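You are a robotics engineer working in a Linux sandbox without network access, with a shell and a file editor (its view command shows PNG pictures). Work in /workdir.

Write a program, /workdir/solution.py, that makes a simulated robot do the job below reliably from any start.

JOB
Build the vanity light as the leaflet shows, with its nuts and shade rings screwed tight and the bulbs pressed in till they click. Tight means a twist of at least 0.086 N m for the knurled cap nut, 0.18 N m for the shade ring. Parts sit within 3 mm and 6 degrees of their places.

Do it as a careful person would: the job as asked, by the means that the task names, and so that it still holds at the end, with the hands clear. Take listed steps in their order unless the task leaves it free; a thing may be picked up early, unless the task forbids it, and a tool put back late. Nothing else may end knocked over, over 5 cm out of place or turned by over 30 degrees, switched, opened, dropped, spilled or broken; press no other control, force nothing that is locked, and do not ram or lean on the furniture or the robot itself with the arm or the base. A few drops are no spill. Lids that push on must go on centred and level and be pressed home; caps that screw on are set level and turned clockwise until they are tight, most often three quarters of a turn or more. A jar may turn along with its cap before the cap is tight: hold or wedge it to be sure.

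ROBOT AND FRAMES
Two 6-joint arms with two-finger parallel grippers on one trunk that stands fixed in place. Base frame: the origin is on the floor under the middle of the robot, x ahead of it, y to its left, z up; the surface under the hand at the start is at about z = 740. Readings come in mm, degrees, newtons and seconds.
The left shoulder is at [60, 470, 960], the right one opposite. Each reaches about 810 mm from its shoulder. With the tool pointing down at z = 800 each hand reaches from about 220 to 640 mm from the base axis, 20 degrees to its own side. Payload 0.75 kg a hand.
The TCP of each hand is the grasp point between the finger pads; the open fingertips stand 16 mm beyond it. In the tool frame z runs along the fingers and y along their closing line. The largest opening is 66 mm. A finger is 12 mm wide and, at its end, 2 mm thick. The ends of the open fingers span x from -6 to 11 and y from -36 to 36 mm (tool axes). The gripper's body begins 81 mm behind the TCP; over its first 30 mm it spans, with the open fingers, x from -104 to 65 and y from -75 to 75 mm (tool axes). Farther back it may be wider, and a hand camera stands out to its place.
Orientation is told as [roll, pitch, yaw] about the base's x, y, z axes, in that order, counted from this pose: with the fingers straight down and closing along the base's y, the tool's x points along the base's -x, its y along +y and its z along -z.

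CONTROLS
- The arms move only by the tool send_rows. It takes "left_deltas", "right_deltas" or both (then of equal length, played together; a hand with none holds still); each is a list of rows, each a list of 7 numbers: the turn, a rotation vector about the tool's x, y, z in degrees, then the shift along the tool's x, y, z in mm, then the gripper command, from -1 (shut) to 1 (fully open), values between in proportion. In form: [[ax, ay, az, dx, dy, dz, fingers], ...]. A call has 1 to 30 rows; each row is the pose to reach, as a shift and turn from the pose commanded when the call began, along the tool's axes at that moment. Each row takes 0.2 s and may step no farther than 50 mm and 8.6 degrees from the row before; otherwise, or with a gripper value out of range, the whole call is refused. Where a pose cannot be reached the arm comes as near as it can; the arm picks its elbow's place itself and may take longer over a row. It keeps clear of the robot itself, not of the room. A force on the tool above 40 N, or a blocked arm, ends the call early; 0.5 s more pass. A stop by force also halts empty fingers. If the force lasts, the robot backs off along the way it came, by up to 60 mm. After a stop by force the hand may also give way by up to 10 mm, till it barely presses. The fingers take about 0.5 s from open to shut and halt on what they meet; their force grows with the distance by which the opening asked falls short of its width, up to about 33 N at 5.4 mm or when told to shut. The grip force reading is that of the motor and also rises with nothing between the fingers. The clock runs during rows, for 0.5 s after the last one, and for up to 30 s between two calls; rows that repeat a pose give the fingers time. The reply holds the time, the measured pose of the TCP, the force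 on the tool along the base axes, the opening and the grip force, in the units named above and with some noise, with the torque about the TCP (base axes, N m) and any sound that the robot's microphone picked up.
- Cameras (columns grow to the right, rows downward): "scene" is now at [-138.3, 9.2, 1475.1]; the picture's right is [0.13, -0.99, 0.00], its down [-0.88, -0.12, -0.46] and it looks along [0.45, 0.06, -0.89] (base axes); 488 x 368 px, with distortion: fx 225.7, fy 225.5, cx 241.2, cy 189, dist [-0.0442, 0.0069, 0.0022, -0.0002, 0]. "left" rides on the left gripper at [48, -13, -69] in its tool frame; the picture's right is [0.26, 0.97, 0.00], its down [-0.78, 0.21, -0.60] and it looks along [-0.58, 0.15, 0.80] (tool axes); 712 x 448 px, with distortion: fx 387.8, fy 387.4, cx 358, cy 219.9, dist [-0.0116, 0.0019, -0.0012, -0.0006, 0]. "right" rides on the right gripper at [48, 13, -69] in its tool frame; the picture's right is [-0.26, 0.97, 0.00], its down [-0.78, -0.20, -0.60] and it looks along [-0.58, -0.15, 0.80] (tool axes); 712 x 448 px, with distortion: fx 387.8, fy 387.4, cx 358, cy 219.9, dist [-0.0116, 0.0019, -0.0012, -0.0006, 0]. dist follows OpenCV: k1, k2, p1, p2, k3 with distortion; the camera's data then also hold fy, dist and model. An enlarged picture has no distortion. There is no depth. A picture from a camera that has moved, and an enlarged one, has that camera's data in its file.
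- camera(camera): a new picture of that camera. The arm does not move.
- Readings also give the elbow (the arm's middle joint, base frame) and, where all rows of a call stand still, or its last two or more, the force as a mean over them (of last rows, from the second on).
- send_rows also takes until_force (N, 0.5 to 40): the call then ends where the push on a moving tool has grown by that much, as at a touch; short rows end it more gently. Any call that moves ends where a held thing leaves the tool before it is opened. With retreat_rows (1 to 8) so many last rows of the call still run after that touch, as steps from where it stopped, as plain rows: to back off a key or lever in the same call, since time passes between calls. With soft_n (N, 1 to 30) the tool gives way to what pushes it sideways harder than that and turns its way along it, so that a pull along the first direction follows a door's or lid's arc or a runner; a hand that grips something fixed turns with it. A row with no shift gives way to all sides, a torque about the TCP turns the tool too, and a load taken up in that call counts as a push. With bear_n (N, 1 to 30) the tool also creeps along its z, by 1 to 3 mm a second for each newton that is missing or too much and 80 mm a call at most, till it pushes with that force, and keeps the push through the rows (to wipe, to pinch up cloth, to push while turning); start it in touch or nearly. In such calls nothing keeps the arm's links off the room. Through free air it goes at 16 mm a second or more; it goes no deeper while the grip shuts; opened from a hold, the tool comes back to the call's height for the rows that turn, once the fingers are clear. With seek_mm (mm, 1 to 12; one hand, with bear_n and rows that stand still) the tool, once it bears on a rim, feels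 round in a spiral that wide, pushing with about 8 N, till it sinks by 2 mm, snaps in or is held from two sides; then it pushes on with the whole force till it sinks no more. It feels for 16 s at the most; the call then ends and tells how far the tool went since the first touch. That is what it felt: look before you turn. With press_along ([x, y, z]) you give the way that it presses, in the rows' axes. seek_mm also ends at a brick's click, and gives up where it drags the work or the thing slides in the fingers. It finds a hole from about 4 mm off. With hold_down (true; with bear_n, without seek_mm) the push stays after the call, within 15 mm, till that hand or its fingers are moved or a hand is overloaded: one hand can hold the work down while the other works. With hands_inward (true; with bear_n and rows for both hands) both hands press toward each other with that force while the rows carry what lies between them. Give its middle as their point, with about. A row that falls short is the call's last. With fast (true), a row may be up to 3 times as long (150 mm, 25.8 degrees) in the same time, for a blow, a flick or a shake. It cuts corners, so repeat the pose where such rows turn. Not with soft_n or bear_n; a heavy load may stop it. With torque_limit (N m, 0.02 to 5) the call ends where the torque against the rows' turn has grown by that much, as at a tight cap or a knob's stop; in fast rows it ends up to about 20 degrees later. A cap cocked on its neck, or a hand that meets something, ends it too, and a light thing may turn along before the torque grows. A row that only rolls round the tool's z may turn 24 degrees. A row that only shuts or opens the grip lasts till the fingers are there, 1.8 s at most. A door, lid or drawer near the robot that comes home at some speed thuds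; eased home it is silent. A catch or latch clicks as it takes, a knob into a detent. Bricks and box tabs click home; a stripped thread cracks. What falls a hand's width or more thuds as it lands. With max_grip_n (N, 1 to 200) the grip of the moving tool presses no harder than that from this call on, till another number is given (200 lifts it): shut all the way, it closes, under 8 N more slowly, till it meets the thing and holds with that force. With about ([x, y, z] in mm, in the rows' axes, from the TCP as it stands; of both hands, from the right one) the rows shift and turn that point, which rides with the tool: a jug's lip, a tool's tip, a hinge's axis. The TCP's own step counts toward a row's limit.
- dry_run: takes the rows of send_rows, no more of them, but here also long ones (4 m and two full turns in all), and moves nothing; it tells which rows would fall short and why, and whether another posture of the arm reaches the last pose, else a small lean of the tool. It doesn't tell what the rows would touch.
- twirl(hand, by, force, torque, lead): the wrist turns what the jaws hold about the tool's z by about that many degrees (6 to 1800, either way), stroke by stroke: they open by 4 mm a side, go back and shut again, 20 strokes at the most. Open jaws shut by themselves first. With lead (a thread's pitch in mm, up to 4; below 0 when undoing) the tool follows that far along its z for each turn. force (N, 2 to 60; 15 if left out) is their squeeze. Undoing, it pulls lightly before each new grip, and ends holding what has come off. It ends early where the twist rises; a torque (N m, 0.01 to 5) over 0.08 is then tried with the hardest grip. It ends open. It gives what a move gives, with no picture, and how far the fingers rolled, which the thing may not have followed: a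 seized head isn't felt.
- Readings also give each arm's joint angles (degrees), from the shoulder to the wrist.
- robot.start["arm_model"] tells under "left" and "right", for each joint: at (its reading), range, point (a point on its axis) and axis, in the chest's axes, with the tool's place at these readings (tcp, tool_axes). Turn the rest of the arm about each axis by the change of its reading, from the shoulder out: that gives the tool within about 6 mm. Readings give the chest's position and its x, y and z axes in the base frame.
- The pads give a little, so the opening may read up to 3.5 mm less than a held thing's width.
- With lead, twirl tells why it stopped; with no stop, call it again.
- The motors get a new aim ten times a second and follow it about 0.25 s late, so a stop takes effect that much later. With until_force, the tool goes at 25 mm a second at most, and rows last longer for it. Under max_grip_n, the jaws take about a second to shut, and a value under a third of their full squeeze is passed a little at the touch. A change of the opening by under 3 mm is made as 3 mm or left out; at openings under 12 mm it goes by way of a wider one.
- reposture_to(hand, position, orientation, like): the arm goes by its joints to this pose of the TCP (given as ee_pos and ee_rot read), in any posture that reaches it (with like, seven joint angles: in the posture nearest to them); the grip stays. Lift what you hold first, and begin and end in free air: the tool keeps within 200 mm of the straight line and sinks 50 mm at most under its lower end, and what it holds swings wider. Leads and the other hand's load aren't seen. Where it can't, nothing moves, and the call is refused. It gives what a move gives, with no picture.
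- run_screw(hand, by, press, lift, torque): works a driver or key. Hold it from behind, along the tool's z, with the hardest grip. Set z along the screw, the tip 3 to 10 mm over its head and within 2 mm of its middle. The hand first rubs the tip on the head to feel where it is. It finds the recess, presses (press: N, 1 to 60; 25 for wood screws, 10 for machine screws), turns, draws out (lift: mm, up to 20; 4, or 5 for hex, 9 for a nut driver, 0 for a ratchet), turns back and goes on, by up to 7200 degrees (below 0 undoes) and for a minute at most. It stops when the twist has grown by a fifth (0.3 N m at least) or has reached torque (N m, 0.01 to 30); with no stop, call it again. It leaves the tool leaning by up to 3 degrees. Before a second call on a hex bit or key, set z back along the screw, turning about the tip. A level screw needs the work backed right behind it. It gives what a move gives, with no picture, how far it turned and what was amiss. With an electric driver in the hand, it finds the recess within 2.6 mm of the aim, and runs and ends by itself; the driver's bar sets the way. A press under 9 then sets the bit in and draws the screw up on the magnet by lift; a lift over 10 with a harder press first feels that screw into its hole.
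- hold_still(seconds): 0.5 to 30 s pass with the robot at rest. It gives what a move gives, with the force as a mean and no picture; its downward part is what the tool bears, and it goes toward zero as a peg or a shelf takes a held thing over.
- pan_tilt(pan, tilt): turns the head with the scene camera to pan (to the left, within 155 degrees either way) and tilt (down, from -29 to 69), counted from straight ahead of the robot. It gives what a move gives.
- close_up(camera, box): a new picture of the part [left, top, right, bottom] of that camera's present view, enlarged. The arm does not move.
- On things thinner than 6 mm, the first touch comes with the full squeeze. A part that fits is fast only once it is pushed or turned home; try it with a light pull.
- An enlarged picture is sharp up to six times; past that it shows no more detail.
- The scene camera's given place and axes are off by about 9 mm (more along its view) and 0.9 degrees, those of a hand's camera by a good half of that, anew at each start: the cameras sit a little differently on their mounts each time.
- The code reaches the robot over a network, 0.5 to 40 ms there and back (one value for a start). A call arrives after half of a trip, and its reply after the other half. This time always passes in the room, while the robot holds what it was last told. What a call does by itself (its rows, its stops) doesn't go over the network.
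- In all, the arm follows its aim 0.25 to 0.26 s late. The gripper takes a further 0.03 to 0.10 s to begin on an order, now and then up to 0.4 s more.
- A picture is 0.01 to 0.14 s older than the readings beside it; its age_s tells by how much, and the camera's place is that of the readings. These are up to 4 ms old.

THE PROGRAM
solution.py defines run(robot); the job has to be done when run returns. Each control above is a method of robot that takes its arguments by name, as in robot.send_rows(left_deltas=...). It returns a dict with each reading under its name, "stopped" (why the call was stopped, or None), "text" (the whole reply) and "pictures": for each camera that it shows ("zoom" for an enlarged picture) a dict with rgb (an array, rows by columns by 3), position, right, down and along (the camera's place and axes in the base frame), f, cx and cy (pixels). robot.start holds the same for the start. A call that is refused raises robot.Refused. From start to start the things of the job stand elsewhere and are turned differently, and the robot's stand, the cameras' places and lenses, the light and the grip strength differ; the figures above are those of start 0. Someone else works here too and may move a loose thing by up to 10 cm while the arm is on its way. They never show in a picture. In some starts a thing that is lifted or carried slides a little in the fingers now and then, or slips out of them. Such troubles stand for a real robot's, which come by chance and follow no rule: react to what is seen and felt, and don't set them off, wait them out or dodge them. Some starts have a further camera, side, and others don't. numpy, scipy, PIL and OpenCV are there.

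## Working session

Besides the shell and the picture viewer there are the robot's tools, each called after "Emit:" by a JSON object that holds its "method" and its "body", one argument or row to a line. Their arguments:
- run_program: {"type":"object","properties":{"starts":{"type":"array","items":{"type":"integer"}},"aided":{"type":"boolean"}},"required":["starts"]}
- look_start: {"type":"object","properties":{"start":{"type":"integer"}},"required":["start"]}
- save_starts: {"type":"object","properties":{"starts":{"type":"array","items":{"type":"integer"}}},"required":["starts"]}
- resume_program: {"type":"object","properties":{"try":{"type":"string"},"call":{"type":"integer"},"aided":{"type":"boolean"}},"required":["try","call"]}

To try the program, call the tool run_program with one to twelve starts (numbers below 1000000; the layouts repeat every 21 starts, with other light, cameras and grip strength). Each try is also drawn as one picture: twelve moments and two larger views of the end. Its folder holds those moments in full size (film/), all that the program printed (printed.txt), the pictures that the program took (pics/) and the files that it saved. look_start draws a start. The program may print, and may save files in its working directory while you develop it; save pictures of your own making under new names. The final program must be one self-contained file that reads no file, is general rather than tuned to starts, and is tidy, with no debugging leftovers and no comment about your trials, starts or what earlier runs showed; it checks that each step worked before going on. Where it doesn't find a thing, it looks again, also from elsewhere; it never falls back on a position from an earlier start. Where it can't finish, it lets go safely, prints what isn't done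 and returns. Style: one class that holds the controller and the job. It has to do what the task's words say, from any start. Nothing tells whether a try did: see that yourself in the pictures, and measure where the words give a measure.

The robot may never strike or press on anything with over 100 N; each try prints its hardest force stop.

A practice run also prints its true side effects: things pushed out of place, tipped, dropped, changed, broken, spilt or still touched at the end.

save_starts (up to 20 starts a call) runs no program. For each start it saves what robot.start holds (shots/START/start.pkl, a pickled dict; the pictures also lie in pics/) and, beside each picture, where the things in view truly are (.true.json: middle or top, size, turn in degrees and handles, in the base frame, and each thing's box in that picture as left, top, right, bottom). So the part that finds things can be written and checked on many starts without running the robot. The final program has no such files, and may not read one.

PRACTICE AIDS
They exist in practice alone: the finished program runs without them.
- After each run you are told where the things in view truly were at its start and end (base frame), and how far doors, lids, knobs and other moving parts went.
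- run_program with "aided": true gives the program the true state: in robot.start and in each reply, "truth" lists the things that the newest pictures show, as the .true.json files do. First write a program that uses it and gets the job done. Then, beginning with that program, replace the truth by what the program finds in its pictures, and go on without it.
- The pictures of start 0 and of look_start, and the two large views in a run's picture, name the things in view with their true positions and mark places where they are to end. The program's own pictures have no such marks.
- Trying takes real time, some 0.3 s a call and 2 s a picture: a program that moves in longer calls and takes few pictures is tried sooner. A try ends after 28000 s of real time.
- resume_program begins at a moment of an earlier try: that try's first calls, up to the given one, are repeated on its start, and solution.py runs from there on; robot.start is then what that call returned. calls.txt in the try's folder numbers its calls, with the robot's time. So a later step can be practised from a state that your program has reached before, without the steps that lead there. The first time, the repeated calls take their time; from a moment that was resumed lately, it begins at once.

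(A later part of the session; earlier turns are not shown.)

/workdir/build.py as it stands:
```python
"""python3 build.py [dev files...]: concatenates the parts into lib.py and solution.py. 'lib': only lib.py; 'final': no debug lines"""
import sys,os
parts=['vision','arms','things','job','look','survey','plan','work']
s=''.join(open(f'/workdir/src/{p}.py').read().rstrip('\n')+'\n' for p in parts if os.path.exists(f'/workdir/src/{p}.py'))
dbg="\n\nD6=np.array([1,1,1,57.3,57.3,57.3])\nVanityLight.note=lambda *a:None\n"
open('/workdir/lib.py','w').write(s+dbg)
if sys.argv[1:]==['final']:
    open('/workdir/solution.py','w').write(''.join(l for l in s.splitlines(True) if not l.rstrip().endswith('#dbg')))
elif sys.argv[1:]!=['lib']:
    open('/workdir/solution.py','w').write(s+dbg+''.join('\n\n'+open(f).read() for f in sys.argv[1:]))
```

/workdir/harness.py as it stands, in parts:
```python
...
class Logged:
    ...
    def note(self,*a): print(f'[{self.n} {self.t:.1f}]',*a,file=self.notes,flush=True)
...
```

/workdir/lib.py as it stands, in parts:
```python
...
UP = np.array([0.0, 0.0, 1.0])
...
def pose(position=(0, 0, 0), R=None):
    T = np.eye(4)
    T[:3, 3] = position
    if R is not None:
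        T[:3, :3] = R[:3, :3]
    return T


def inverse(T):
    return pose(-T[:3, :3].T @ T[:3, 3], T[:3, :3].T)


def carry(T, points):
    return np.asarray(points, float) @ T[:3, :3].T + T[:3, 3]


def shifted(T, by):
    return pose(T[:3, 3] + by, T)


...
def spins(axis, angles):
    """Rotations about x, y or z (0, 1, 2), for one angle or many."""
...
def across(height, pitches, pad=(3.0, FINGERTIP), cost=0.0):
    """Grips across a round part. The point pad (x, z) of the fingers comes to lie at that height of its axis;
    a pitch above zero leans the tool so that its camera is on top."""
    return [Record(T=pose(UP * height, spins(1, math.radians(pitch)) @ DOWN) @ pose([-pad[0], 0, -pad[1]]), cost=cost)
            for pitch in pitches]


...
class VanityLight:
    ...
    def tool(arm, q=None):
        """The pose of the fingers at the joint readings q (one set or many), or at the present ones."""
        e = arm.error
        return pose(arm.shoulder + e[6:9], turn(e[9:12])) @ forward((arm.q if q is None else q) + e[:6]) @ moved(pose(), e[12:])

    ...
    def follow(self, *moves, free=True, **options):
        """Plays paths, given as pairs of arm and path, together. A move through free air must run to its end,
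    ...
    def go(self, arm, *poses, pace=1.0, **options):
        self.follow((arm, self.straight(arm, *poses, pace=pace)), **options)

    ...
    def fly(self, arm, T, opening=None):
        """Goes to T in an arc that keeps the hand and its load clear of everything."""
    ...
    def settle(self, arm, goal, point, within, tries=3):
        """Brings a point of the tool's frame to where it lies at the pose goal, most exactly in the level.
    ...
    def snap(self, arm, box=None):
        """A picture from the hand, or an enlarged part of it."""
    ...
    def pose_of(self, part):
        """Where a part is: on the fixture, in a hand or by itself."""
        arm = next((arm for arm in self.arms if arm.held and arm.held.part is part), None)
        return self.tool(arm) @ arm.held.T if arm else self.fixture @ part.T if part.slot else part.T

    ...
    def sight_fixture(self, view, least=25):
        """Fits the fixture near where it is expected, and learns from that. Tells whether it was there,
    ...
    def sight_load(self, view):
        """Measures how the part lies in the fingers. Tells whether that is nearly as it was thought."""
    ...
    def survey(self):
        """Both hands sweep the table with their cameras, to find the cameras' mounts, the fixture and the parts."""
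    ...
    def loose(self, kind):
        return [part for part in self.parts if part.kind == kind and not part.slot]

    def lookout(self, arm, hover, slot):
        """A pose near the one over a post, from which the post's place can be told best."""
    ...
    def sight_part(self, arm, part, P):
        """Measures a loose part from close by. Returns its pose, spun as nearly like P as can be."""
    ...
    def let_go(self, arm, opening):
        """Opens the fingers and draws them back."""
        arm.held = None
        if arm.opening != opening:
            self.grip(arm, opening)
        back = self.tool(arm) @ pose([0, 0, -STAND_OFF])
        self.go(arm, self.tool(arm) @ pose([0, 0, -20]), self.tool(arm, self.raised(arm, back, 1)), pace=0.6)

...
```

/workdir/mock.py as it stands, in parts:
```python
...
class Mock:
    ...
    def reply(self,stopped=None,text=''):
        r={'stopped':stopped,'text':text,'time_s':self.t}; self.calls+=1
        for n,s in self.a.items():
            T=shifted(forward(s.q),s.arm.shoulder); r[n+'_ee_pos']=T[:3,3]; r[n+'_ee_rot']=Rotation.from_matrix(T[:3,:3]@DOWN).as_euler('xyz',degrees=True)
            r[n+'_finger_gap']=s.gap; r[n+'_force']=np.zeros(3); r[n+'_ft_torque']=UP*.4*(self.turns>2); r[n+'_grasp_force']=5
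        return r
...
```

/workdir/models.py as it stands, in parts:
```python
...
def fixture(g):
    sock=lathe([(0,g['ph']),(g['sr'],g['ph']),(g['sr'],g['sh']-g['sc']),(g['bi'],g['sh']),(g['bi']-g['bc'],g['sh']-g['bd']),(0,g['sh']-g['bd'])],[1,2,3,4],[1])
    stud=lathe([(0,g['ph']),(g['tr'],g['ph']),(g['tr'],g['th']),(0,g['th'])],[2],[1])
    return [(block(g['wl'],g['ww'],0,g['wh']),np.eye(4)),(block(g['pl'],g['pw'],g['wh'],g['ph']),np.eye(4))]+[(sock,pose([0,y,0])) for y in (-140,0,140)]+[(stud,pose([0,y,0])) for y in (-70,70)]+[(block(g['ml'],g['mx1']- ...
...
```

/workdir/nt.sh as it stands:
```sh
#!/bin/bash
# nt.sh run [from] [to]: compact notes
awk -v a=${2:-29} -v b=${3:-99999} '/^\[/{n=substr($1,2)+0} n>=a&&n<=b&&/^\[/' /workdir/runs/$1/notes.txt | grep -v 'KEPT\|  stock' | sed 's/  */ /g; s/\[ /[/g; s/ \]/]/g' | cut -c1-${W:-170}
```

View /workdir/runs/013_start47/pics/024_left.png

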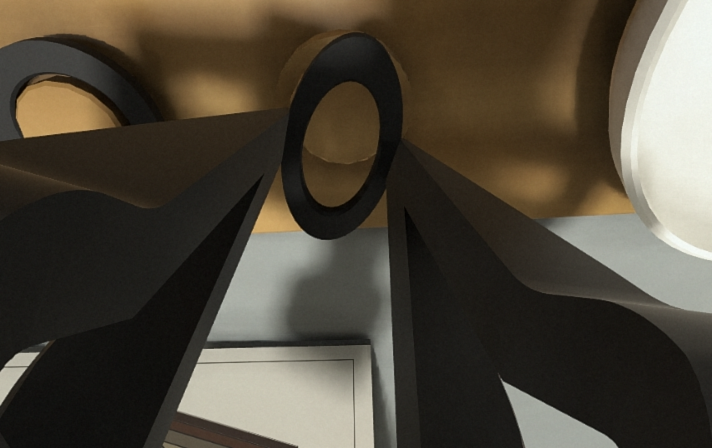

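```bash
cd /workdir
cat > e9.py <<'E'
class Dev(VanityLight):
    def number(self): return int(os.getcwd().split('start')[-1])
    def tr(self,tag,arm,c):
        L=[t for t in self.robot.__dict__.get('truth',[]) if 'gasket' in t['name']]
        t=min(L,key=lambda t:np.linalg.norm(c[:2]-t['centre'][:2]))
        self.note('  ',tag,'tips z %.1f'%carry(self.tool(arm),[4,0,16])[2],'gap',arm.gap,'F',self.reply[arm.name+'_grasp_force'],t['centre'],'tilt',t['tilt'],t['size'])
    def main(self):
        self.survey()
        arm=self.arms[0]
        V={1:[('across',-4,3,0),('across',-4,8,0),('wall',-4,200,0)],4:[('across',-0.5,200,44.5),('across',-4,200,47),('wall',-4,8,0)],
           7:[('across',-4,15,0),('wall',-4,15,0),('across',-0.5,3,0)],10:[('wall',-0.5,200,0),('across',-0.5,200,47),('across',-4,5,0)]}[self.number()]
        for part,(how,h,force,ask),slot in zip(sorted(self.loose('gasket'),key=lambda p:p.T[1,3]),V,[s for s in self.slots if s.kind=='gasket']):
          try:
            self.note('TRIAL',how,h,force,ask)
            bearing=math.atan2(*(part.T[:3,3]-arm.shoulder)[1::-1])
            P=pose(part.T[:3,3],spins(2,bearing))
            grip=pose([0,21*(how=='wall'),h])@across(0,[-5],(4.2,16))[0].T
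            opening=63 if how=='across' else 22
            self.fly(arm,P@grip@pose([0,0,-60]),opening)
            P=self.sight_part(arm,part,P); c=P[:3,3]; self.note('  foot z',c[2])
            T=P@grip
            self.go(arm,T@pose([0,0,-32]),T,pace=0.5); self.settle(arm,T,[3,0,16],1.2,tries=2)
            if self.tool(arm)[2,3]-T[2,3]>1.2: self.go(arm,T,pace=0.2)
            self.tr('down',arm,c)
            self.grip(arm,ask,max_grip_n=force); self.tr('shut',arm,c)
            self.follow((arm,[(None,None)]*5)); self.snap(arm); self.tr('wait',arm,c)
            held=inverse(self.tool(arm))@P; T=self.tool(arm)
            for z in (4,8,22):
                self.go(arm,shifted(T,UP*z),pace=0.03 if z<10 else 0.3,free=False); self.tr('lift %d'%z,arm,c)
            self.snap(arm)
            if how=='across':
                for g in (36,41,45,48.3):
                    if g>arm.gap+2.5: self.grip(arm,g,max_grip_n=200,free=False); self.tr('open %.1f'%g,arm,c)
            arm.held=Record(part=part,T=inverse(pose([0,21*(how=='wall'),1])@across(0,[-5],(4.2,16))[0].T),early=False,misses=0)
            spun=pose(R=spins(2,math.atan2(*(carry(self.fixture,[0,slot.y,0])-arm.shoulder)[1::-1])))
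            at=lambda z:self.fixture@pose([0,slot.y,z],spun)@inverse(arm.held.T)
            self.fly(arm,self.lookout(arm,at(84),slot)); view=self.snap(arm); self.sight_fixture(view); c=self.pose_of(part)[:3,3]; self.tr('over',arm,c)
            self.sight_load(view)
            hover=at(85); self.go(arm,shifted(hover,UP*12),hover,pace=0.6); self.settle(arm,hover,arm.held.T[:3,3],1.0); c=self.pose_of(part)[:3,3]; self.tr('hover',arm,c)
            self.go(arm,at(78),pace=0.2,free=False); self.note('  at',(inverse(self.fixture)@self.pose_of(part))[:3,3]); self.tr('low',arm,c); self.snap(arm)
            arm.held=None; self.grip(arm,60 if how=='across' else 16,max_grip_n=200); self.tr('open',arm,c)
            part.T,part.slot,slot.part,slot.done=pose([0,slot.y,34]),slot,part,True
            self.let_go(arm,arm.opening); self.snap(arm); self.tr('left',arm,c)
          except Hitch as e:
            self.note('HITCH',e); arm.held=None; self.grip(arm,60,max_grip_n=200)
E
python3 build.py e9.py harness.py
```

```text
(no output)
```

Emit:
{"method": "run_program", "body": {
  "starts": [1,4,7,10],
  "aided": true
}}

```text
start 1: the program ran to its end; ended at 69 s after 65 calls; force stops 0; side effects: none; picture: runs/017_start1/film.png
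truly, at the start (base frame, mm): lamp cover bar middle [317.0, 131.0, 760.0], turned 97.0 degrees; socket cup middle [277.0, -142.0, 756.0], turned 46.0 degrees; shade gasket middle [573.0, 355.0, 759.0], turned 90.0 degrees; frosted dish shade middle [370.0, 475.0, 766.0], turned 90.0 degrees; socket cup middle [335.0, -279.0, 758.0], turned -61.0 degrees; shade gasket middle [573.0, 275.0, 759.0], turned 90.0 degrees; frosted dish shade middle [540.0, 475.0, 766.0], turned 90.0 degrees; socket cup middle [442.0, -138.0, 758.0], turned 3.0 degrees; shade gasket middle [573.0, 195.0, 759.0], turned 90.0 degrees; frosted dish shade middle [563.0, -179.0, 766.0], turned 90.0 degrees; knurled cap nut middle [438.0, -202.0, 759.0], turned -164.0 degrees; knurled cap nut middle [376.0, -393.0, 750.0], turned 64.0 degrees; shade ring middle [588.0, 87.0, 759.0], turned -100.0 degrees; push-in bulb middle [449.0, 687.0, 759.0], turned -31.0 degrees; shade ring middle [573.0, 25.0, 759.0], turned 90.0 degrees; push-in bulb middle [565.0, 744.0, 759.0], turned 90.0 degrees
truly, at the end (base frame, mm): lamp cover bar middle [317.0, 131.0, 760.0], turned 97.0 degrees; socket cup middle [277.0, -142.0, 756.0], turned 46.0 degrees; shade gasket middle [573.0, 355.0, 759.0], turned 90.0 degrees; frosted dish shade middle [370.0, 475.0, 766.0], turned 90.0 degrees; socket cup middle [335.0, -279.0, 758.0], turned -61.0 degrees; shade gasket middle [573.0, 275.0, 759.0], turned 90.0 degrees; frosted dish shade middle [540.0, 475.0, 766.0], turned 90.0 degrees; socket cup middle [442.0, -138.0, 758.0], turned 3.0 degrees; shade gasket middle [574.0, 196.0, 759.0], turned 92.0 degrees; frosted dish shade middle [563.0, -179.0, 766.0], turned 90.0 degrees; knurled cap nut middle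 [438.0, -202.0, 759.0], turned -164.0 degrees; knurled cap nut middle [376.0, -393.0, 750.0], turned 64.0 degrees; shade ring middle [588.0, 87.0, 759.0], turned -100.0 degrees; push-in bulb middle [449.0, 687.0, 759.0], turned -31.0 degrees; shade ring middle [573.0, 25.0, 759.0], turned 90.0 degrees; push-in bulb middle [565.0, 744.0, 759.0], turned 90.0 degrees

start 4: the program ran to its end; ended at 75 s after 69 calls; force stops 1, the hardest at 40 N; side effects: none; picture: runs/017_start4/film.png
truly, at the start (base frame, mm): lamp cover bar middle [327.0, 150.0, 760.0], turned -90.0 degrees; socket cup middle [366.0, -294.0, 758.0], turned -3.0 degrees; shade gasket middle [573.0, 355.0, 759.0], turned 90.0 degrees; frosted dish shade middle [356.0, 506.0, 766.0], turned 120.0 degrees; socket cup middle [294.0, -162.0, 758.0], turned 128.0 degrees; shade gasket middle [573.0, 275.0, 759.0], turned 90.0 degrees; frosted dish shade middle [540.0, 475.0, 766.0], turned 90.0 degrees; socket cup middle [420.0, -140.0, 758.0], turned 90.0 degrees; shade gasket middle [573.0, 195.0, 759.0], turned 90.0 degrees; frosted dish shade middle [602.0, -231.0, 766.0], turned -146.0 degrees; knurled cap nut middle [479.0, -206.0, 759.0], turned 109.0 degrees; knurled cap nut middle [637.0, -57.0, 749.0], turned -93.0 degrees; shade ring middle [536.0, 102.0, 759.0], turned -172.0 degrees; push-in bulb middle [416.0, 660.0, 759.0], turned 141.0 degrees; shade ring middle [570.0, 16.0, 759.0], turned 49.0 degrees; push-in bulb middle [549.0, 719.0, 759.0], turned 152.0 degrees
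truly, at the end (base frame, mm): lamp cover bar middle [327.0, 150.0, 760.0], turned -90.0 degrees; socket cup middle [366.0, -294.0, 758.0], turned -3.0 degrees; shade gasket middle [573.0, 355.0, 759.0], turned 90.0 degrees; frosted dish shade middle [356.0, 506.0, 766.0], turned 120.0 degrees; socket cup middle [294.0, -162.0, 758.0], turned 128.0 degrees; shade gasket middle [581.0, 272.0, 761.0], turned 89.0 degrees; frosted dish shade middle [540.0, 475.0, 766.0], turned 90.0 degrees; socket cup middle [420.0, -140.0, 758.0], turned 90.0 degrees; shade gasket middle [579.0, 191.0, 761.0], turned 87.0 degrees; frosted dish shade middle [602.0, -231.0, 766.0], turned -146.0 degrees; knurled cap nut middle [479.0, -206.0, 759.0], turned 109.0 degrees; knurled cap nut middle [637.0, -57.0, 749.0], turned -93.0 degrees; shade ring middle [536.0, 102.0, 759.0], turned -172.0 degrees; push-in bulb middle [416.0, 660.0, 759.0], turned 141.0 degrees; shade ring middle [570.0, 16.0, 759.0], turned 49.0 degrees; push-in bulb middle [549.0, 719.0, 759.0], turned 152.0 degrees

start 7: the program ran to its end; ended at 91 s after 85 calls; force stops 0; side effects: none; picture: runs/017_start7/film.png
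truly, at the start (base frame, mm): lamp cover bar middle [327.0, 50.0, 760.0], turned -90.0 degrees; socket cup middle [330.0, -230.0, 758.0], turned 90.0 degrees; shade gasket middle [573.0, 255.0, 759.0], turned 90.0 degrees; frosted dish shade middle [370.0, 375.0, 766.0], turned 90.0 degrees; socket cup middle [340.0, -387.0, 758.0], turned 79.0 degrees; shade gasket middle [573.0, 175.0, 759.0], turned 90.0 degrees; frosted dish shade middle [540.0, 375.0, 766.0], turned 90.0 degrees; socket cup middle [420.0, -240.0, 758.0], turned 90.0 degrees; shade gasket middle [573.0, 95.0, 759.0], turned 90.0 degrees; frosted dish shade middle [562.0, -340.0, 766.0], turned -88.0 degrees; knurled cap nut middle [411.0, -304.0, 759.0], turned -1.0 degrees; shade ring middle [545.0, -214.0, 759.0], turned 45.0 degrees; push-in bulb middle [272.0, 482.0, 763.0], turned -178.0 degrees; shade ring middle [584.0, -98.0, 759.0], turned 59.0 degrees; push-in bulb middle [696.0, 399.0, 759.0], turned -172.0 degrees; shade ring middle [642.0, -176.0, 755.0], turned -97.0 degrees
truly, at the end (base frame, mm): lamp cover bar middle [327.0, 50.0, 760.0], turned -90.0 degrees; socket cup middle [330.0, -230.0, 758.0], turned 90.0 degrees; shade gasket middle [574.0, 255.0, 759.0], turned 100.0 degrees; frosted dish shade middle [370.0, 375.0, 766.0], turned 90.0 degrees; socket cup middle [340.0, -387.0, 758.0], turned 79.0 degrees; shade gasket middle [573.0, 175.0, 759.0], turned 90.0 degrees; frosted dish shade middle [540.0, 375.0, 766.0], turned 90.0 degrees; socket cup middle [420.0, -240.0, 758.0], turned 90.0 degrees; shade gasket middle [575.0, 91.0, 762.0], turned 80.0 degrees; frosted dish shade middle [562.0, -340.0, 766.0], turned -88.0 degrees; knurled cap nut middle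 [411.0, -304.0, 759.0], turned -1.0 degrees; shade ring middle [545.0, -214.0, 759.0], turned 45.0 degrees; push-in bulb middle [272.0, 482.0, 763.0], turned -177.0 degrees; shade ring middle [584.0, -98.0, 759.0], turned 59.0 degrees; push-in bulb middle [696.0, 399.0, 759.0], turned -172.0 degrees; shade ring middle [642.0, -176.0, 755.0], turned -97.0 degrees

start 10: the program ran to its end; ended at 94 s after 89 calls; force stops 0; side effects: none; picture: runs/017_start10/film.png
truly, at the start (base frame, mm): lamp cover bar middle [327.0, 250.0, 760.0], turned -90.0 degrees; socket cup middle [506.0, -91.0, 758.0], turned 38.0 degrees; shade gasket middle [573.0, 455.0, 759.0], turned 90.0 degrees; frosted dish shade middle [314.0, 754.0, 762.0], turned 47.0 degrees; socket cup middle [347.0, -142.0, 758.0], turned 74.0 degrees; shade gasket middle [573.0, 375.0, 759.0], turned 90.0 degrees; frosted dish shade middle [540.0, 575.0, 766.0], turned 90.0 degrees; socket cup middle [420.0, -40.0, 758.0], turned 90.0 degrees; shade gasket middle [573.0, 295.0, 759.0], turned 90.0 degrees; frosted dish shade middle [629.0, -87.0, 765.0], turned -172.0 degrees; knurled cap nut middle [436.0, -103.0, 759.0], turned 146.0 degrees; knurled cap nut middle [431.0, -311.0, 750.0], turned -120.0 degrees; shade ring middle [572.0, 109.0, 759.0], turned 91.0 degrees; push-in bulb middle [269.0, 514.0, 763.0], turned -58.0 degrees; shade ring middle [633.0, 174.0, 757.0], turned 4.0 degrees; push-in bulb middle [696.0, 576.0, 759.0], turned 106.0 degrees
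truly, at the end (base frame, mm): lamp cover bar middle [327.0, 250.0, 760.0], turned -90.0 degrees; socket cup middle [506.0, -91.0, 758.0], turned 38.0 degrees; shade gasket middle [574.0, 461.0, 761.0], turned 89.0 degrees; frosted dish shade middle [314.0, 754.0, 762.0], turned 47.0 degrees; socket cup middle [347.0, -142.0, 758.0], turned 74.0 degrees; shade gasket middle [384.0, 186.0, 762.0], turned 176.0 degrees; frosted dish shade middle [540.0, 575.0, 766.0], turned 90.0 degrees; socket cup middle [420.0, -40.0, 758.0], turned 90.0 degrees; shade gasket middle [573.0, 295.0, 759.0], turned 90.0 degrees; frosted dish shade middle [630.0, -87.0, 765.0], turned -172.0 degrees; knurled cap nut middle [431.0, -311.0, 750.0], turned -120.0 degrees; shade ring middle [572.0, 109.0, 759.0], turned 91.0 degrees; push-in bulb middle [269.0, 514.0, 763.0], turned -56.0 degrees; shade ring middle [633.0, 174.0, 757.0], turned 3.0 degrees; push-in bulb middle [696.0, 576.0, 759.0], turned 106.0 degrees; shade ring middle [349.0, -4.0, 759.0], turned 134.0 degrees
```

```bash
cd /workdir && for s in 1 4 7 10; do echo == $s; ./nt.sh 017_start$s | grep -v -E 'settle|calib|hidden' | cut -c1-130; done
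```

```text
== 1
[31 34.9] part 0.78 0.78 n195 [-2.54 0.56 2.07] axis [-0. -0. 1.] z 758.4
[31 34.9] foot z 758.3714417303555
[33 37.1] down tips z 755.1 gap 63.0 F 0.1 [573.0, 195.0, 759.0] tilt 0 [49.0, 49.0, 4.0]
[34 38.6] shut tips z 755.0 gap 49.1 F 3.4 [573.0, 196.0, 760.0] tilt 1 [49.0, 49.0, 4.0]
[36 40.1] wait tips z 755.0 gap 49.1 F 3.3 [573.0, 196.0, 760.0] tilt 1 [49.0, 49.0, 4.0]
[37 42.3] lift 4 tips z 759.4 gap 48.9 F 5.0 [574.0, 196.0, 763.0] tilt 1 [49.0, 49.0, 4.0]
[38 43.6] lift 8 tips z 764.2 gap 38.4 F 1.6 [573.0, 196.0, 765.0] tilt 0 [49.0, 49.0, 4.0]
[39 44.5] lift 22 tips z 777.2 gap 34.0 F 3.8 [574.0, 197.0, 777.0] tilt 0 [49.0, 49.0, 4.0]
[41 45.7] open 41.0 tips z 777.5 gap 41.2 F 0.0 [574.0, 196.0, 762.0] tilt 9 [49.0, 49.0, 4.0]
[42 47.4] open 45.0 tips z 777.3 gap 45.1 F 0.1 [574.0, 196.0, 759.0] tilt 0 [49.0, 49.0, 4.0]
[43 48.5] open 48.3 tips z 777.1 gap 48.1 F 0.1 [574.0, 196.0, 759.0] tilt 0 [49.0, 49.0, 4.0]
[45 50.3] over tips z 879.5 gap 48.1 F 0.0 [574.0, 196.0, 759.0] tilt 0 [49.0, 49.0, 4.0]
[45 50.3] load 0.23 n258 [-4.9 1.26 -3.88 0.9 -3.03 -0.05] at [-0.61 1.26 13.11] gap 48.1
[45 50.3] HITCH the gasket is not in the fingers
[46 51.2] TRIAL across -4 8 0
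[48 53.2] part 0.12 0.13 n192 [16.92 -16.09 4.72] axis [-0.01 0.01 1.] z 762.2
[48 53.2] HITCH the gasket is not where it was
[49 54.1] TRIAL wall -4 200 0
[51 55.2] part 0.75 0.75 n187 [-0.26 -0.73 10.54] axis [-0.02 0.01 1.] z 767.0
[51 55.2] foot z 766.9634770034239
[55 59.1] down tips z 772.2 gap 21.8 F 0.0 [573.0, 355.0, 759.0] tilt 0 [49.0, 49.0, 4.0]
[56 60.1] shut tips z 772.6 gap 0.0 F 23.5 [573.0, 355.0, 759.0] tilt 0 [49.0, 49.0, 4.0]
[58 61.6] wait tips z 772.6 gap 0.0 F 24.3 [573.0, 355.0, 759.0] tilt 0 [49.0, 49.0, 4.0]
[59 63.2] lift 4 tips z 773.4 gap 0.0 F 24.2 [573.0, 355.0, 759.0] tilt 0 [49.0, 49.0, 4.0]
[60 65.1] lift 8 tips z 779.3 gap 0.0 F 24.2 [573.0, 355.0, 759.0] tilt 0 [49.0, 49.0, 4.0]
[61 66.0] lift 22 tips z 793.4 gap 0.0 F 24.4 [573.0, 355.0, 759.0] tilt 0 [49.0, 49.0, 4.0]
[64 67.8] over tips z 854.6 gap 0.0 F 24.1 [573.0, 275.0, 759.0] tilt 0 [49.0, 49.0, 4.0]
[64 67.8] load 0.19 n167 [-3.05 -2.28 0.12 1.2 -12.86 0.06] at [1.24 -23.28 17.11] gap 0.0
[64 67.8] HITCH the gasket is not in the fingers
[65 69.1] real seconds 283
== 4
[31 35.2] part 0.81 0.81 n158 [-1.83 4.75 1.49] axis [-0.02 0.01 1.] z 757.8
[31 35.2] foot z 757.8006089344759
[33 37.7] down tips z 755.3 gap 63.0 F 0.1 [573.0, 195.0, 759.0] tilt 0 [49.0, 49.0, 4.0]
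[34 39.1] shut tips z 755.0 gap 48.6 F 19.2 [573.0, 195.0, 759.0] tilt 1 [49.0, 49.0, 4.0]
[36 40.6] wait tips z 755.0 gap 48.6 F 19.3 [573.0, 195.0, 759.0] tilt 1 [49.0, 49.0, 4.0]
[37 42.2] lift 4 tips z 758.6 gap 48.6 F 19.9 [573.0, 196.0, 763.0] tilt 1 [49.0, 49.0, 4.0]
[38 43.7] STOPPED send_rows stopped in row 4 (left hand): the held thing left the tool; the commanded pose is now the measured one
[38 43.7] lift 8 tips z 763.8 gap 43.0 F 1.1 [572.0, 196.0, 768.0] tilt 1 [49.0, 49.0, 4.0]
[39 44.6] lift 22 tips z 793.1 gap 43.0 F 0.6 [579.0, 192.0, 797.0] tilt 3 [49.0, 49.0, 4.0]
[41 46.0] open 48.3 tips z 794.5 gap 48.0 F 0.1 [579.0, 191.0, 761.0] tilt 23 [49.0, 49.0, 4.0]
[44 48.4] over tips z 865.6 gap 48.0 F 0.2 [579.0, 191.0, 761.0] tilt 23 [49.0, 49.0, 4.0]
[44 48.4] load 0.22 n248 [2.86 -6.22 1.89 0.42 -9.69 0.03] at [7.14 -6.22 18.89] gap 48.0
[44 48.4] HITCH the gasket is not in the fingers
[45 50.5] TRIAL across -4 200 47
[47 52.5] part 0.78 0.78 n171 [-2.02 1.51 1.83] axis [-0.02 0.01 1.] z 758.4
[47 52.5] foot z 758.3800746728797
[49 54.7] down tips z 755.6 gap 63.0 F 0.0 [573.0, 275.0, 759.0] tilt 0 [49.0, 49.0, 4.0]
[50 55.6] shut tips z 755.4 gap 49.8 F 15.9 [573.0, 275.0, 760.0] tilt 3 [49.0, 49.0, 4.0]
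[52 57.2] wait tips z 755.3 gap 49.8 F 15.9 [573.0, 275.0, 760.0] tilt 3 [49.0, 49.0, 4.0]
[53 58.7] lift 4 tips z 756.3 gap 49.8 F 16.1 [572.0, 276.0, 761.0] tilt 4 [49.0, 49.0, 4.0]
[54 60.7] STOPPED send_rows stopped in row 5 (left hand): the held thing left the tool; the commanded pose is now the measured one
[54 60.7] lift 8 tips z 763.4 gap 45.4 F 0.8 [573.0, 275.0, 767.0] tilt 3 [49.0, 49.0, 4.0]
[55 61.7] lift 22 tips z 791.6 gap 45.4 F 0.9 [581.0, 271.0, 795.0] tilt 1 [49.0, 49.0, 4.0]
[57 63.0] open 48.3 tips z 794.8 gap 48.3 F 0.0 [581.0, 272.0, 761.0] tilt 23 [49.0, 49.0, 4.0]
[60 65.3] over tips z 859.6 gap 48.3 F 0.1 [579.0, 191.0, 761.0] tilt 23 [49.0, 49.0, 4.0]
[60 65.3] load 0.17 n247 [-4.83 -0.79 -1.53 0.36 6.22 -0.05] at [-0.55 -0.79 15.47] gap 48.3
[60 65.3] HITCH the gasket is not in the fingers
[61 66.5] TRIAL wall -4 8 0
[63 68.2] part 0.71 0.71 n136 [-2.03 1.35 2.67] axis [-0.03 0.01 1.] z 759.0
[63 68.2] foot z 759.0378952712765
[67 71.9] down tips z 763.9 gap 22.1 F 0.1 [573.0, 355.0, 759.0] tilt 0 [49.0, 49.0, 4.0]
[68 73.5] STOPPED send_rows stopped in row 1 (left hand): the force on the tool passed its limit at 40 N (the readings are from af
[68 73.5] HITCH a move was stopped: stopped in row 1 (left hand): the force on the tool passed its limit at 40 N (the readings are
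[69 74.9] real seconds 289
== 7
[31 35.6] part 0.76 0.76 n191 [2.64 10.26 -0.11] axis [0. 0. 1.] z 757.5
[31 35.6] foot z 757.4677054875876
[32 36.8] > send_rows left hand out of reach, approached as far as the arm can: row 3 (row 3: joint 2 at its end (1 is at the shou
[35 39.7] down tips z 758.4 gap 62.9 F 0.0 [573.0, 95.0, 759.0] tilt 0 [49.0, 49.0, 4.0]
[36 41.6] shut tips z 751.3 gap 40.0 F 15.5 [573.0, 94.0, 759.0] tilt 1 [49.0, 49.0, 4.0]
[38 43.1] wait tips z 751.3 gap 40.0 F 15.5 [573.0, 94.0, 759.0] tilt 1 [49.0, 49.0, 4.0]
[39 45.2] STOPPED send_rows stopped in row 5 (left hand): the held thing left the tool; the commanded pose is now the measured one
[39 45.2] lift 4 tips z 772.3 gap 22.1 F 0.2 [575.0, 91.0, 762.0] tilt 13 [49.0, 49.0, 4.0]
[40 47.7] lift 8 tips z 776.1 gap 0.0 F 15.5 [575.0, 91.0, 762.0] tilt 13 [49.0, 49.0, 4.0]
[41 48.6] lift 22 tips z 786.8 gap 0.0 F 15.4 [575.0, 91.0, 762.0] tilt 13 [49.0, 49.0, 4.0]
[43 49.6] open 36.0 tips z 789.4 gap 35.9 F 0.0 [575.0, 91.0, 762.0] tilt 13 [49.0, 49.0, 4.0]
[44 50.5] open 41.0 tips z 788.1 gap 41.0 F 0.1 [575.0, 91.0, 762.0] tilt 13 [49.0, 49.0, 4.0]
[45 51.4] open 45.0 tips z 778.6 gap 45.1 F 0.0 [575.0, 91.0, 762.0] tilt 13 [49.0, 49.0, 4.0]
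[46 52.6] open 48.3 tips z 784.4 gap 48.1 F 0.1 [575.0, 91.0, 762.0] tilt 13 [49.0, 49.0, 4.0]
[49 55.1] over tips z 856.4 gap 48.1 F 0.1 [575.0, 91.0, 762.0] tilt 13 [49.0, 49.0, 4.0]
[49 55.1] load 0.25 n250 [0.64 0.7 0.74 2.47 5.39 -0.31] at [4.92 0.7 17.74] gap 48.1
[49 55.1] HITCH the gasket is not in the fingers
[50 56.2] TRIAL wall -4 15 0
[52 58.0] part 0.76 0.76 n136 [-2.03 3.55 -0.25] axis [-0.02 0.02 1.] z 756.8
[52 58.0] foot z 756.8112272829374
[56 61.6] down tips z 761.5 gap 21.9 F 0.1 [573.0, 175.0, 759.0] tilt 0 [49.0, 49.0, 4.0]
[57 63.3] shut tips z 761.4 gap 0.0 F 9.8 [573.0, 175.0, 759.0] tilt 0 [49.0, 49.0, 4.0]
[59 64.8] wait tips z 761.4 gap 0.0 F 9.9 [573.0, 175.0, 759.0] tilt 0 [49.0, 49.0, 4.0]
[60 66.4] lift 4 tips z 766.4 gap 0.0 F 10.2 [573.0, 175.0, 759.0] tilt 0 [49.0, 49.0, 4.0]
[61 67.9] lift 8 tips z 770.1 gap 0.0 F 9.7 [573.0, 175.0, 759.0] tilt 0 [49.0, 49.0, 4.0]
[62 68.8] lift 22 tips z 783.7 gap 0.0 F 10.3 [573.0, 175.0, 759.0] tilt 0 [49.0, 49.0, 4.0]
[65 70.7] over tips z 855.8 gap 0.0 F 10.5 [575.0, 91.0, 762.0] tilt 13 [49.0, 49.0, 4.0]
[65 70.7] load 0.22 n133 [-4.85 -0.94 -1.95 0.26 5.94 -0.02] at [-0.56 -21.94 15.04] gap 0.0
[65 70.7] HITCH the gasket is not in the fingers
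[66 72.0] TRIAL across -0.5 3 0
[68 73.5] part 0.75 0.75 n165 [0.07 2.66 0.48] axis [-0.01 0.01 1.] z 757.8
[68 73.5] foot z 757.7623174874099
[70 75.5] down tips z 757.4 gap 62.9 F 0.1 [573.0, 255.0, 759.0] tilt 0 [49.0, 49.0, 4.0]
[71 77.7] shut tips z 757.2 gap 50.2 F 3.7 [573.0, 256.0, 760.0] tilt 2 [49.0, 49.0, 4.0]
[73 79.3] wait tips z 757.3 gap 50.2 F 4.1 [573.0, 256.0, 760.0] tilt 2 [49.0, 49.0, 4.0]
[74 81.4] lift 4 tips z 759.5 gap 49.1 F 3.6 [575.0, 255.0, 762.0] tilt 1 [49.0, 49.0, 4.0]
[75 83.5] STOPPED send_rows stopped in row 5 (left hand): the held thing left the tool; the commanded pose is now the measured one
[75 83.5] lift 8 tips z 767.3 gap 32.1 F 0.0 [574.0, 255.0, 759.0] tilt 0 [49.0, 49.0, 4.0]
[76 84.4] lift 22 tips z 794.8 gap 17.3 F 0.0 [574.0, 255.0, 759.0] tilt 0 [49.0, 49.0, 4.0]
[78 85.3] open 36.0 tips z 795.4 gap 36.2 F 0.1 [574.0, 255.0, 759.0] tilt 0 [49.0, 49.0, 4.0]
[79 86.1] open 41.0 tips z 795.7 gap 41.3 F 0.0 [574.0, 255.0, 759.0] tilt 0 [49.0, 49.0, 4.0]
[80 86.8] open 45.0 tips z 797.7 gap 45.1 F 0.1 [574.0, 255.0, 759.0] tilt 0 [49.0, 49.0, 4.0]
[81 88.0] open 48.3 tips z 798.4 gap 48.3 F 0.1 [574.0, 255.0, 759.0] tilt 0 [49.0, 49.0, 4.0]
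[84 90.4] over tips z 860.7 gap 48.3 F 0.1 [573.0, 175.0, 759.0] tilt 0 [49.0, 49.0, 4.0]
[84 90.4] load 0.17 n251 [-3.94 -2.54 -1.44 2.13 6.19 -0.29] at [0.35 -2.54 15.56] gap 48.3
[84 90.4] HITCH the gasket is not in the fingers
[85 91.4] real seconds 323
== 10
[31 14.8] TRIAL wall -0.5 200 0
[34 37.3] part 0.63 0.72 n103 [-0.27 -2.08 0.84] axis [-0.01 0.03 1.] z 756.3
[34 37.3] foot z 756.2929808752674
[38 41.1] down tips z 769.6 gap 22.4 F 0.1 [573.0, 295.0, 759.0] tilt 0 [49.0, 49.0, 4.0]
[39 42.0] shut tips z 769.9 gap 0.0 F 21.1 [573.0, 295.0, 759.0] tilt 0 [49.0, 49.0, 4.0]
[41 43.5] wait tips z 769.9 gap 0.0 F 21.1 [573.0, 295.0, 759.0] tilt 0 [49.0, 49.0, 4.0]
[42 45.0] lift 4 tips z 772.3 gap 0.0 F 21.0 [573.0, 295.0, 759.0] tilt 0 [49.0, 49.0, 4.0]
[43 47.0] lift 8 tips z 779.5 gap 0.0 F 21.1 [573.0, 295.0, 759.0] tilt 0 [49.0, 49.0, 4.0]
[44 47.9] lift 22 tips z 792.3 gap 0.0 F 21.5 [573.0, 295.0, 759.0] tilt 0 [49.0, 49.0, 4.0]
[47 49.8] over tips z 858.1 gap 0.0 F 21.2 [573.0, 295.0, 759.0] tilt 0 [49.0, 49.0, 4.0]
[47 49.8] load 0.21 n110 [2.71 0.28 1.16 2.09 8.06 -0.32] at [7. -20.72 18.15] gap 0.0
[47 49.8] HITCH the gasket is not in the fingers
[48 51.1] TRIAL across -0.5 200 47
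[50 53.0] part 0.78 0.78 n163 [-0.71 1.54 2.38] axis [-0.02 0.01 1.] z 758.6
[50 53.0] foot z 758.5778871749394
[52 54.9] down tips z 758.2 gap 62.9 F 0.1 [573.0, 375.0, 759.0] tilt 0 [49.0, 49.0, 4.0]
[53 56.0] shut tips z 758.1 gap 48.8 F 8.7 [574.0, 376.0, 762.0] tilt 6 [49.0, 49.0, 4.0]
[55 57.5] wait tips z 758.1 gap 48.8 F 9.2 [574.0, 376.0, 762.0] tilt 6 [49.0, 49.0, 4.0]
[56 59.0] lift 4 tips z 758.8 gap 48.8 F 8.7 [573.0, 376.0, 763.0] tilt 6 [49.0, 49.0, 4.0]
[57 60.5] lift 8 tips z 762.7 gap 48.8 F 8.2 [573.0, 376.0, 766.0] tilt 14 [49.0, 49.0, 4.0]
[58 61.8] STOPPED send_rows stopped in row 2 (left hand): the held thing left the tool; the commanded pose is now the measured one
[58 61.8] lift 22 tips z 780.8 gap 46.1 F 0.3 [577.0, 377.0, 782.0] tilt 21 [49.0, 49.0, 4.0]
[62 64.5] over tips z 859.8 gap 46.1 F 0.6 [418.0, 220.0, 859.0] tilt 24 [49.0, 49.0, 4.0]
[62 64.5] load 0.33 n270 [1.63 6.23 -0.61 -5.08 8.54 0.81] at [5.92 6.23 16.39] gap 46.1
[63 65.9] hover tips z 835.0 gap 45.9 F 0.1 [384.0, 186.0, 762.0] tilt 152 [49.0, 49.0, 4.0]
[64 66.8] at [-0.39 0.5 77.02]
[64 66.8] low tips z 827.4 gap 45.9 F 0.1 [384.0, 186.0, 762.0] tilt 152 [49.0, 49.0, 4.0]
[66 67.8] open tips z 825.7 gap 59.9 F 0.0 [384.0, 186.0, 762.0] tilt 152 [49.0, 49.0, 4.0]
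[68 69.1] left tips z 886.5 gap 59.9 F 0.0 [384.0, 186.0, 762.0] tilt 152 [49.0, 49.0, 4.0]
[68 69.1] TRIAL across -4 5 0
[70 70.8] part 0.71 0.71 n177 [-0.34 1.02 2.21] axis [-0.03 0.01 1.] z 759.3
[70 70.8] foot z 759.3474946259652
[74 74.4] down tips z 759.6 gap 62.9 F 0.0 [573.0, 455.0, 759.0] tilt 0 [49.0, 49.0, 4.0]
[75 80.0] shut tips z 759.4 gap 56.2 F 5.6 [573.0, 456.0, 760.0] tilt 2 [49.0, 49.0, 4.0]
[77 81.5] wait tips z 759.4 gap 56.0 F 5.1 [573.0, 456.0, 760.0] tilt 2 [49.0, 49.0, 4.0]
[78 83.5] lift 4 tips z 760.0 gap 48.8 F 5.5 [573.0, 456.0, 759.0] tilt 0 [49.0, 49.0, 4.0]
[79 85.2] lift 8 tips z 763.5 gap 48.9 F 6.2 [574.0, 456.0, 763.0] tilt 1 [49.0, 49.0, 4.0]
[80 87.4] STOPPED send_rows stopped in row 2 (left hand): the held thing left the tool; the commanded pose is now the measured one
[80 87.4] lift 22 tips z 783.4 gap 22.1 F 0.0 [574.0, 461.0, 761.0] tilt 19 [49.0, 49.0, 4.0]
[82 88.3] open 36.0 tips z 783.3 gap 36.1 F 0.1 [574.0, 461.0, 761.0] tilt 19 [49.0, 49.0, 4.0]
[83 89.1] open 41.0 tips z 783.4 gap 41.1 F 0.0 [574.0, 461.0, 761.0] tilt 19 [49.0, 49.0, 4.0]
[84 90.3] open 45.0 tips z 783.5 gap 45.1 F 0.1 [574.0, 461.0, 761.0] tilt 19 [49.0, 49.0, 4.0]
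[85 91.0] open 48.3 tips z 783.5 gap 48.1 F 0.0 [574.0, 461.0, 761.0] tilt 19 [49.0, 49.0, 4.0]
[88 93.4] over tips z 857.6 gap 48.1 F 0.0 [573.0, 295.0, 759.0] tilt 0 [49.0, 49.0, 4.0]
[88 93.4] load 0.20 n282 [-3.46 1.51 -3.72 -0.7 5.23 0.09] at [0.83 1.51 13.28] gap 48.1
[88 93.4] HITCH the gasket is not in the fingers
[89 94.4] real seconds 344
```

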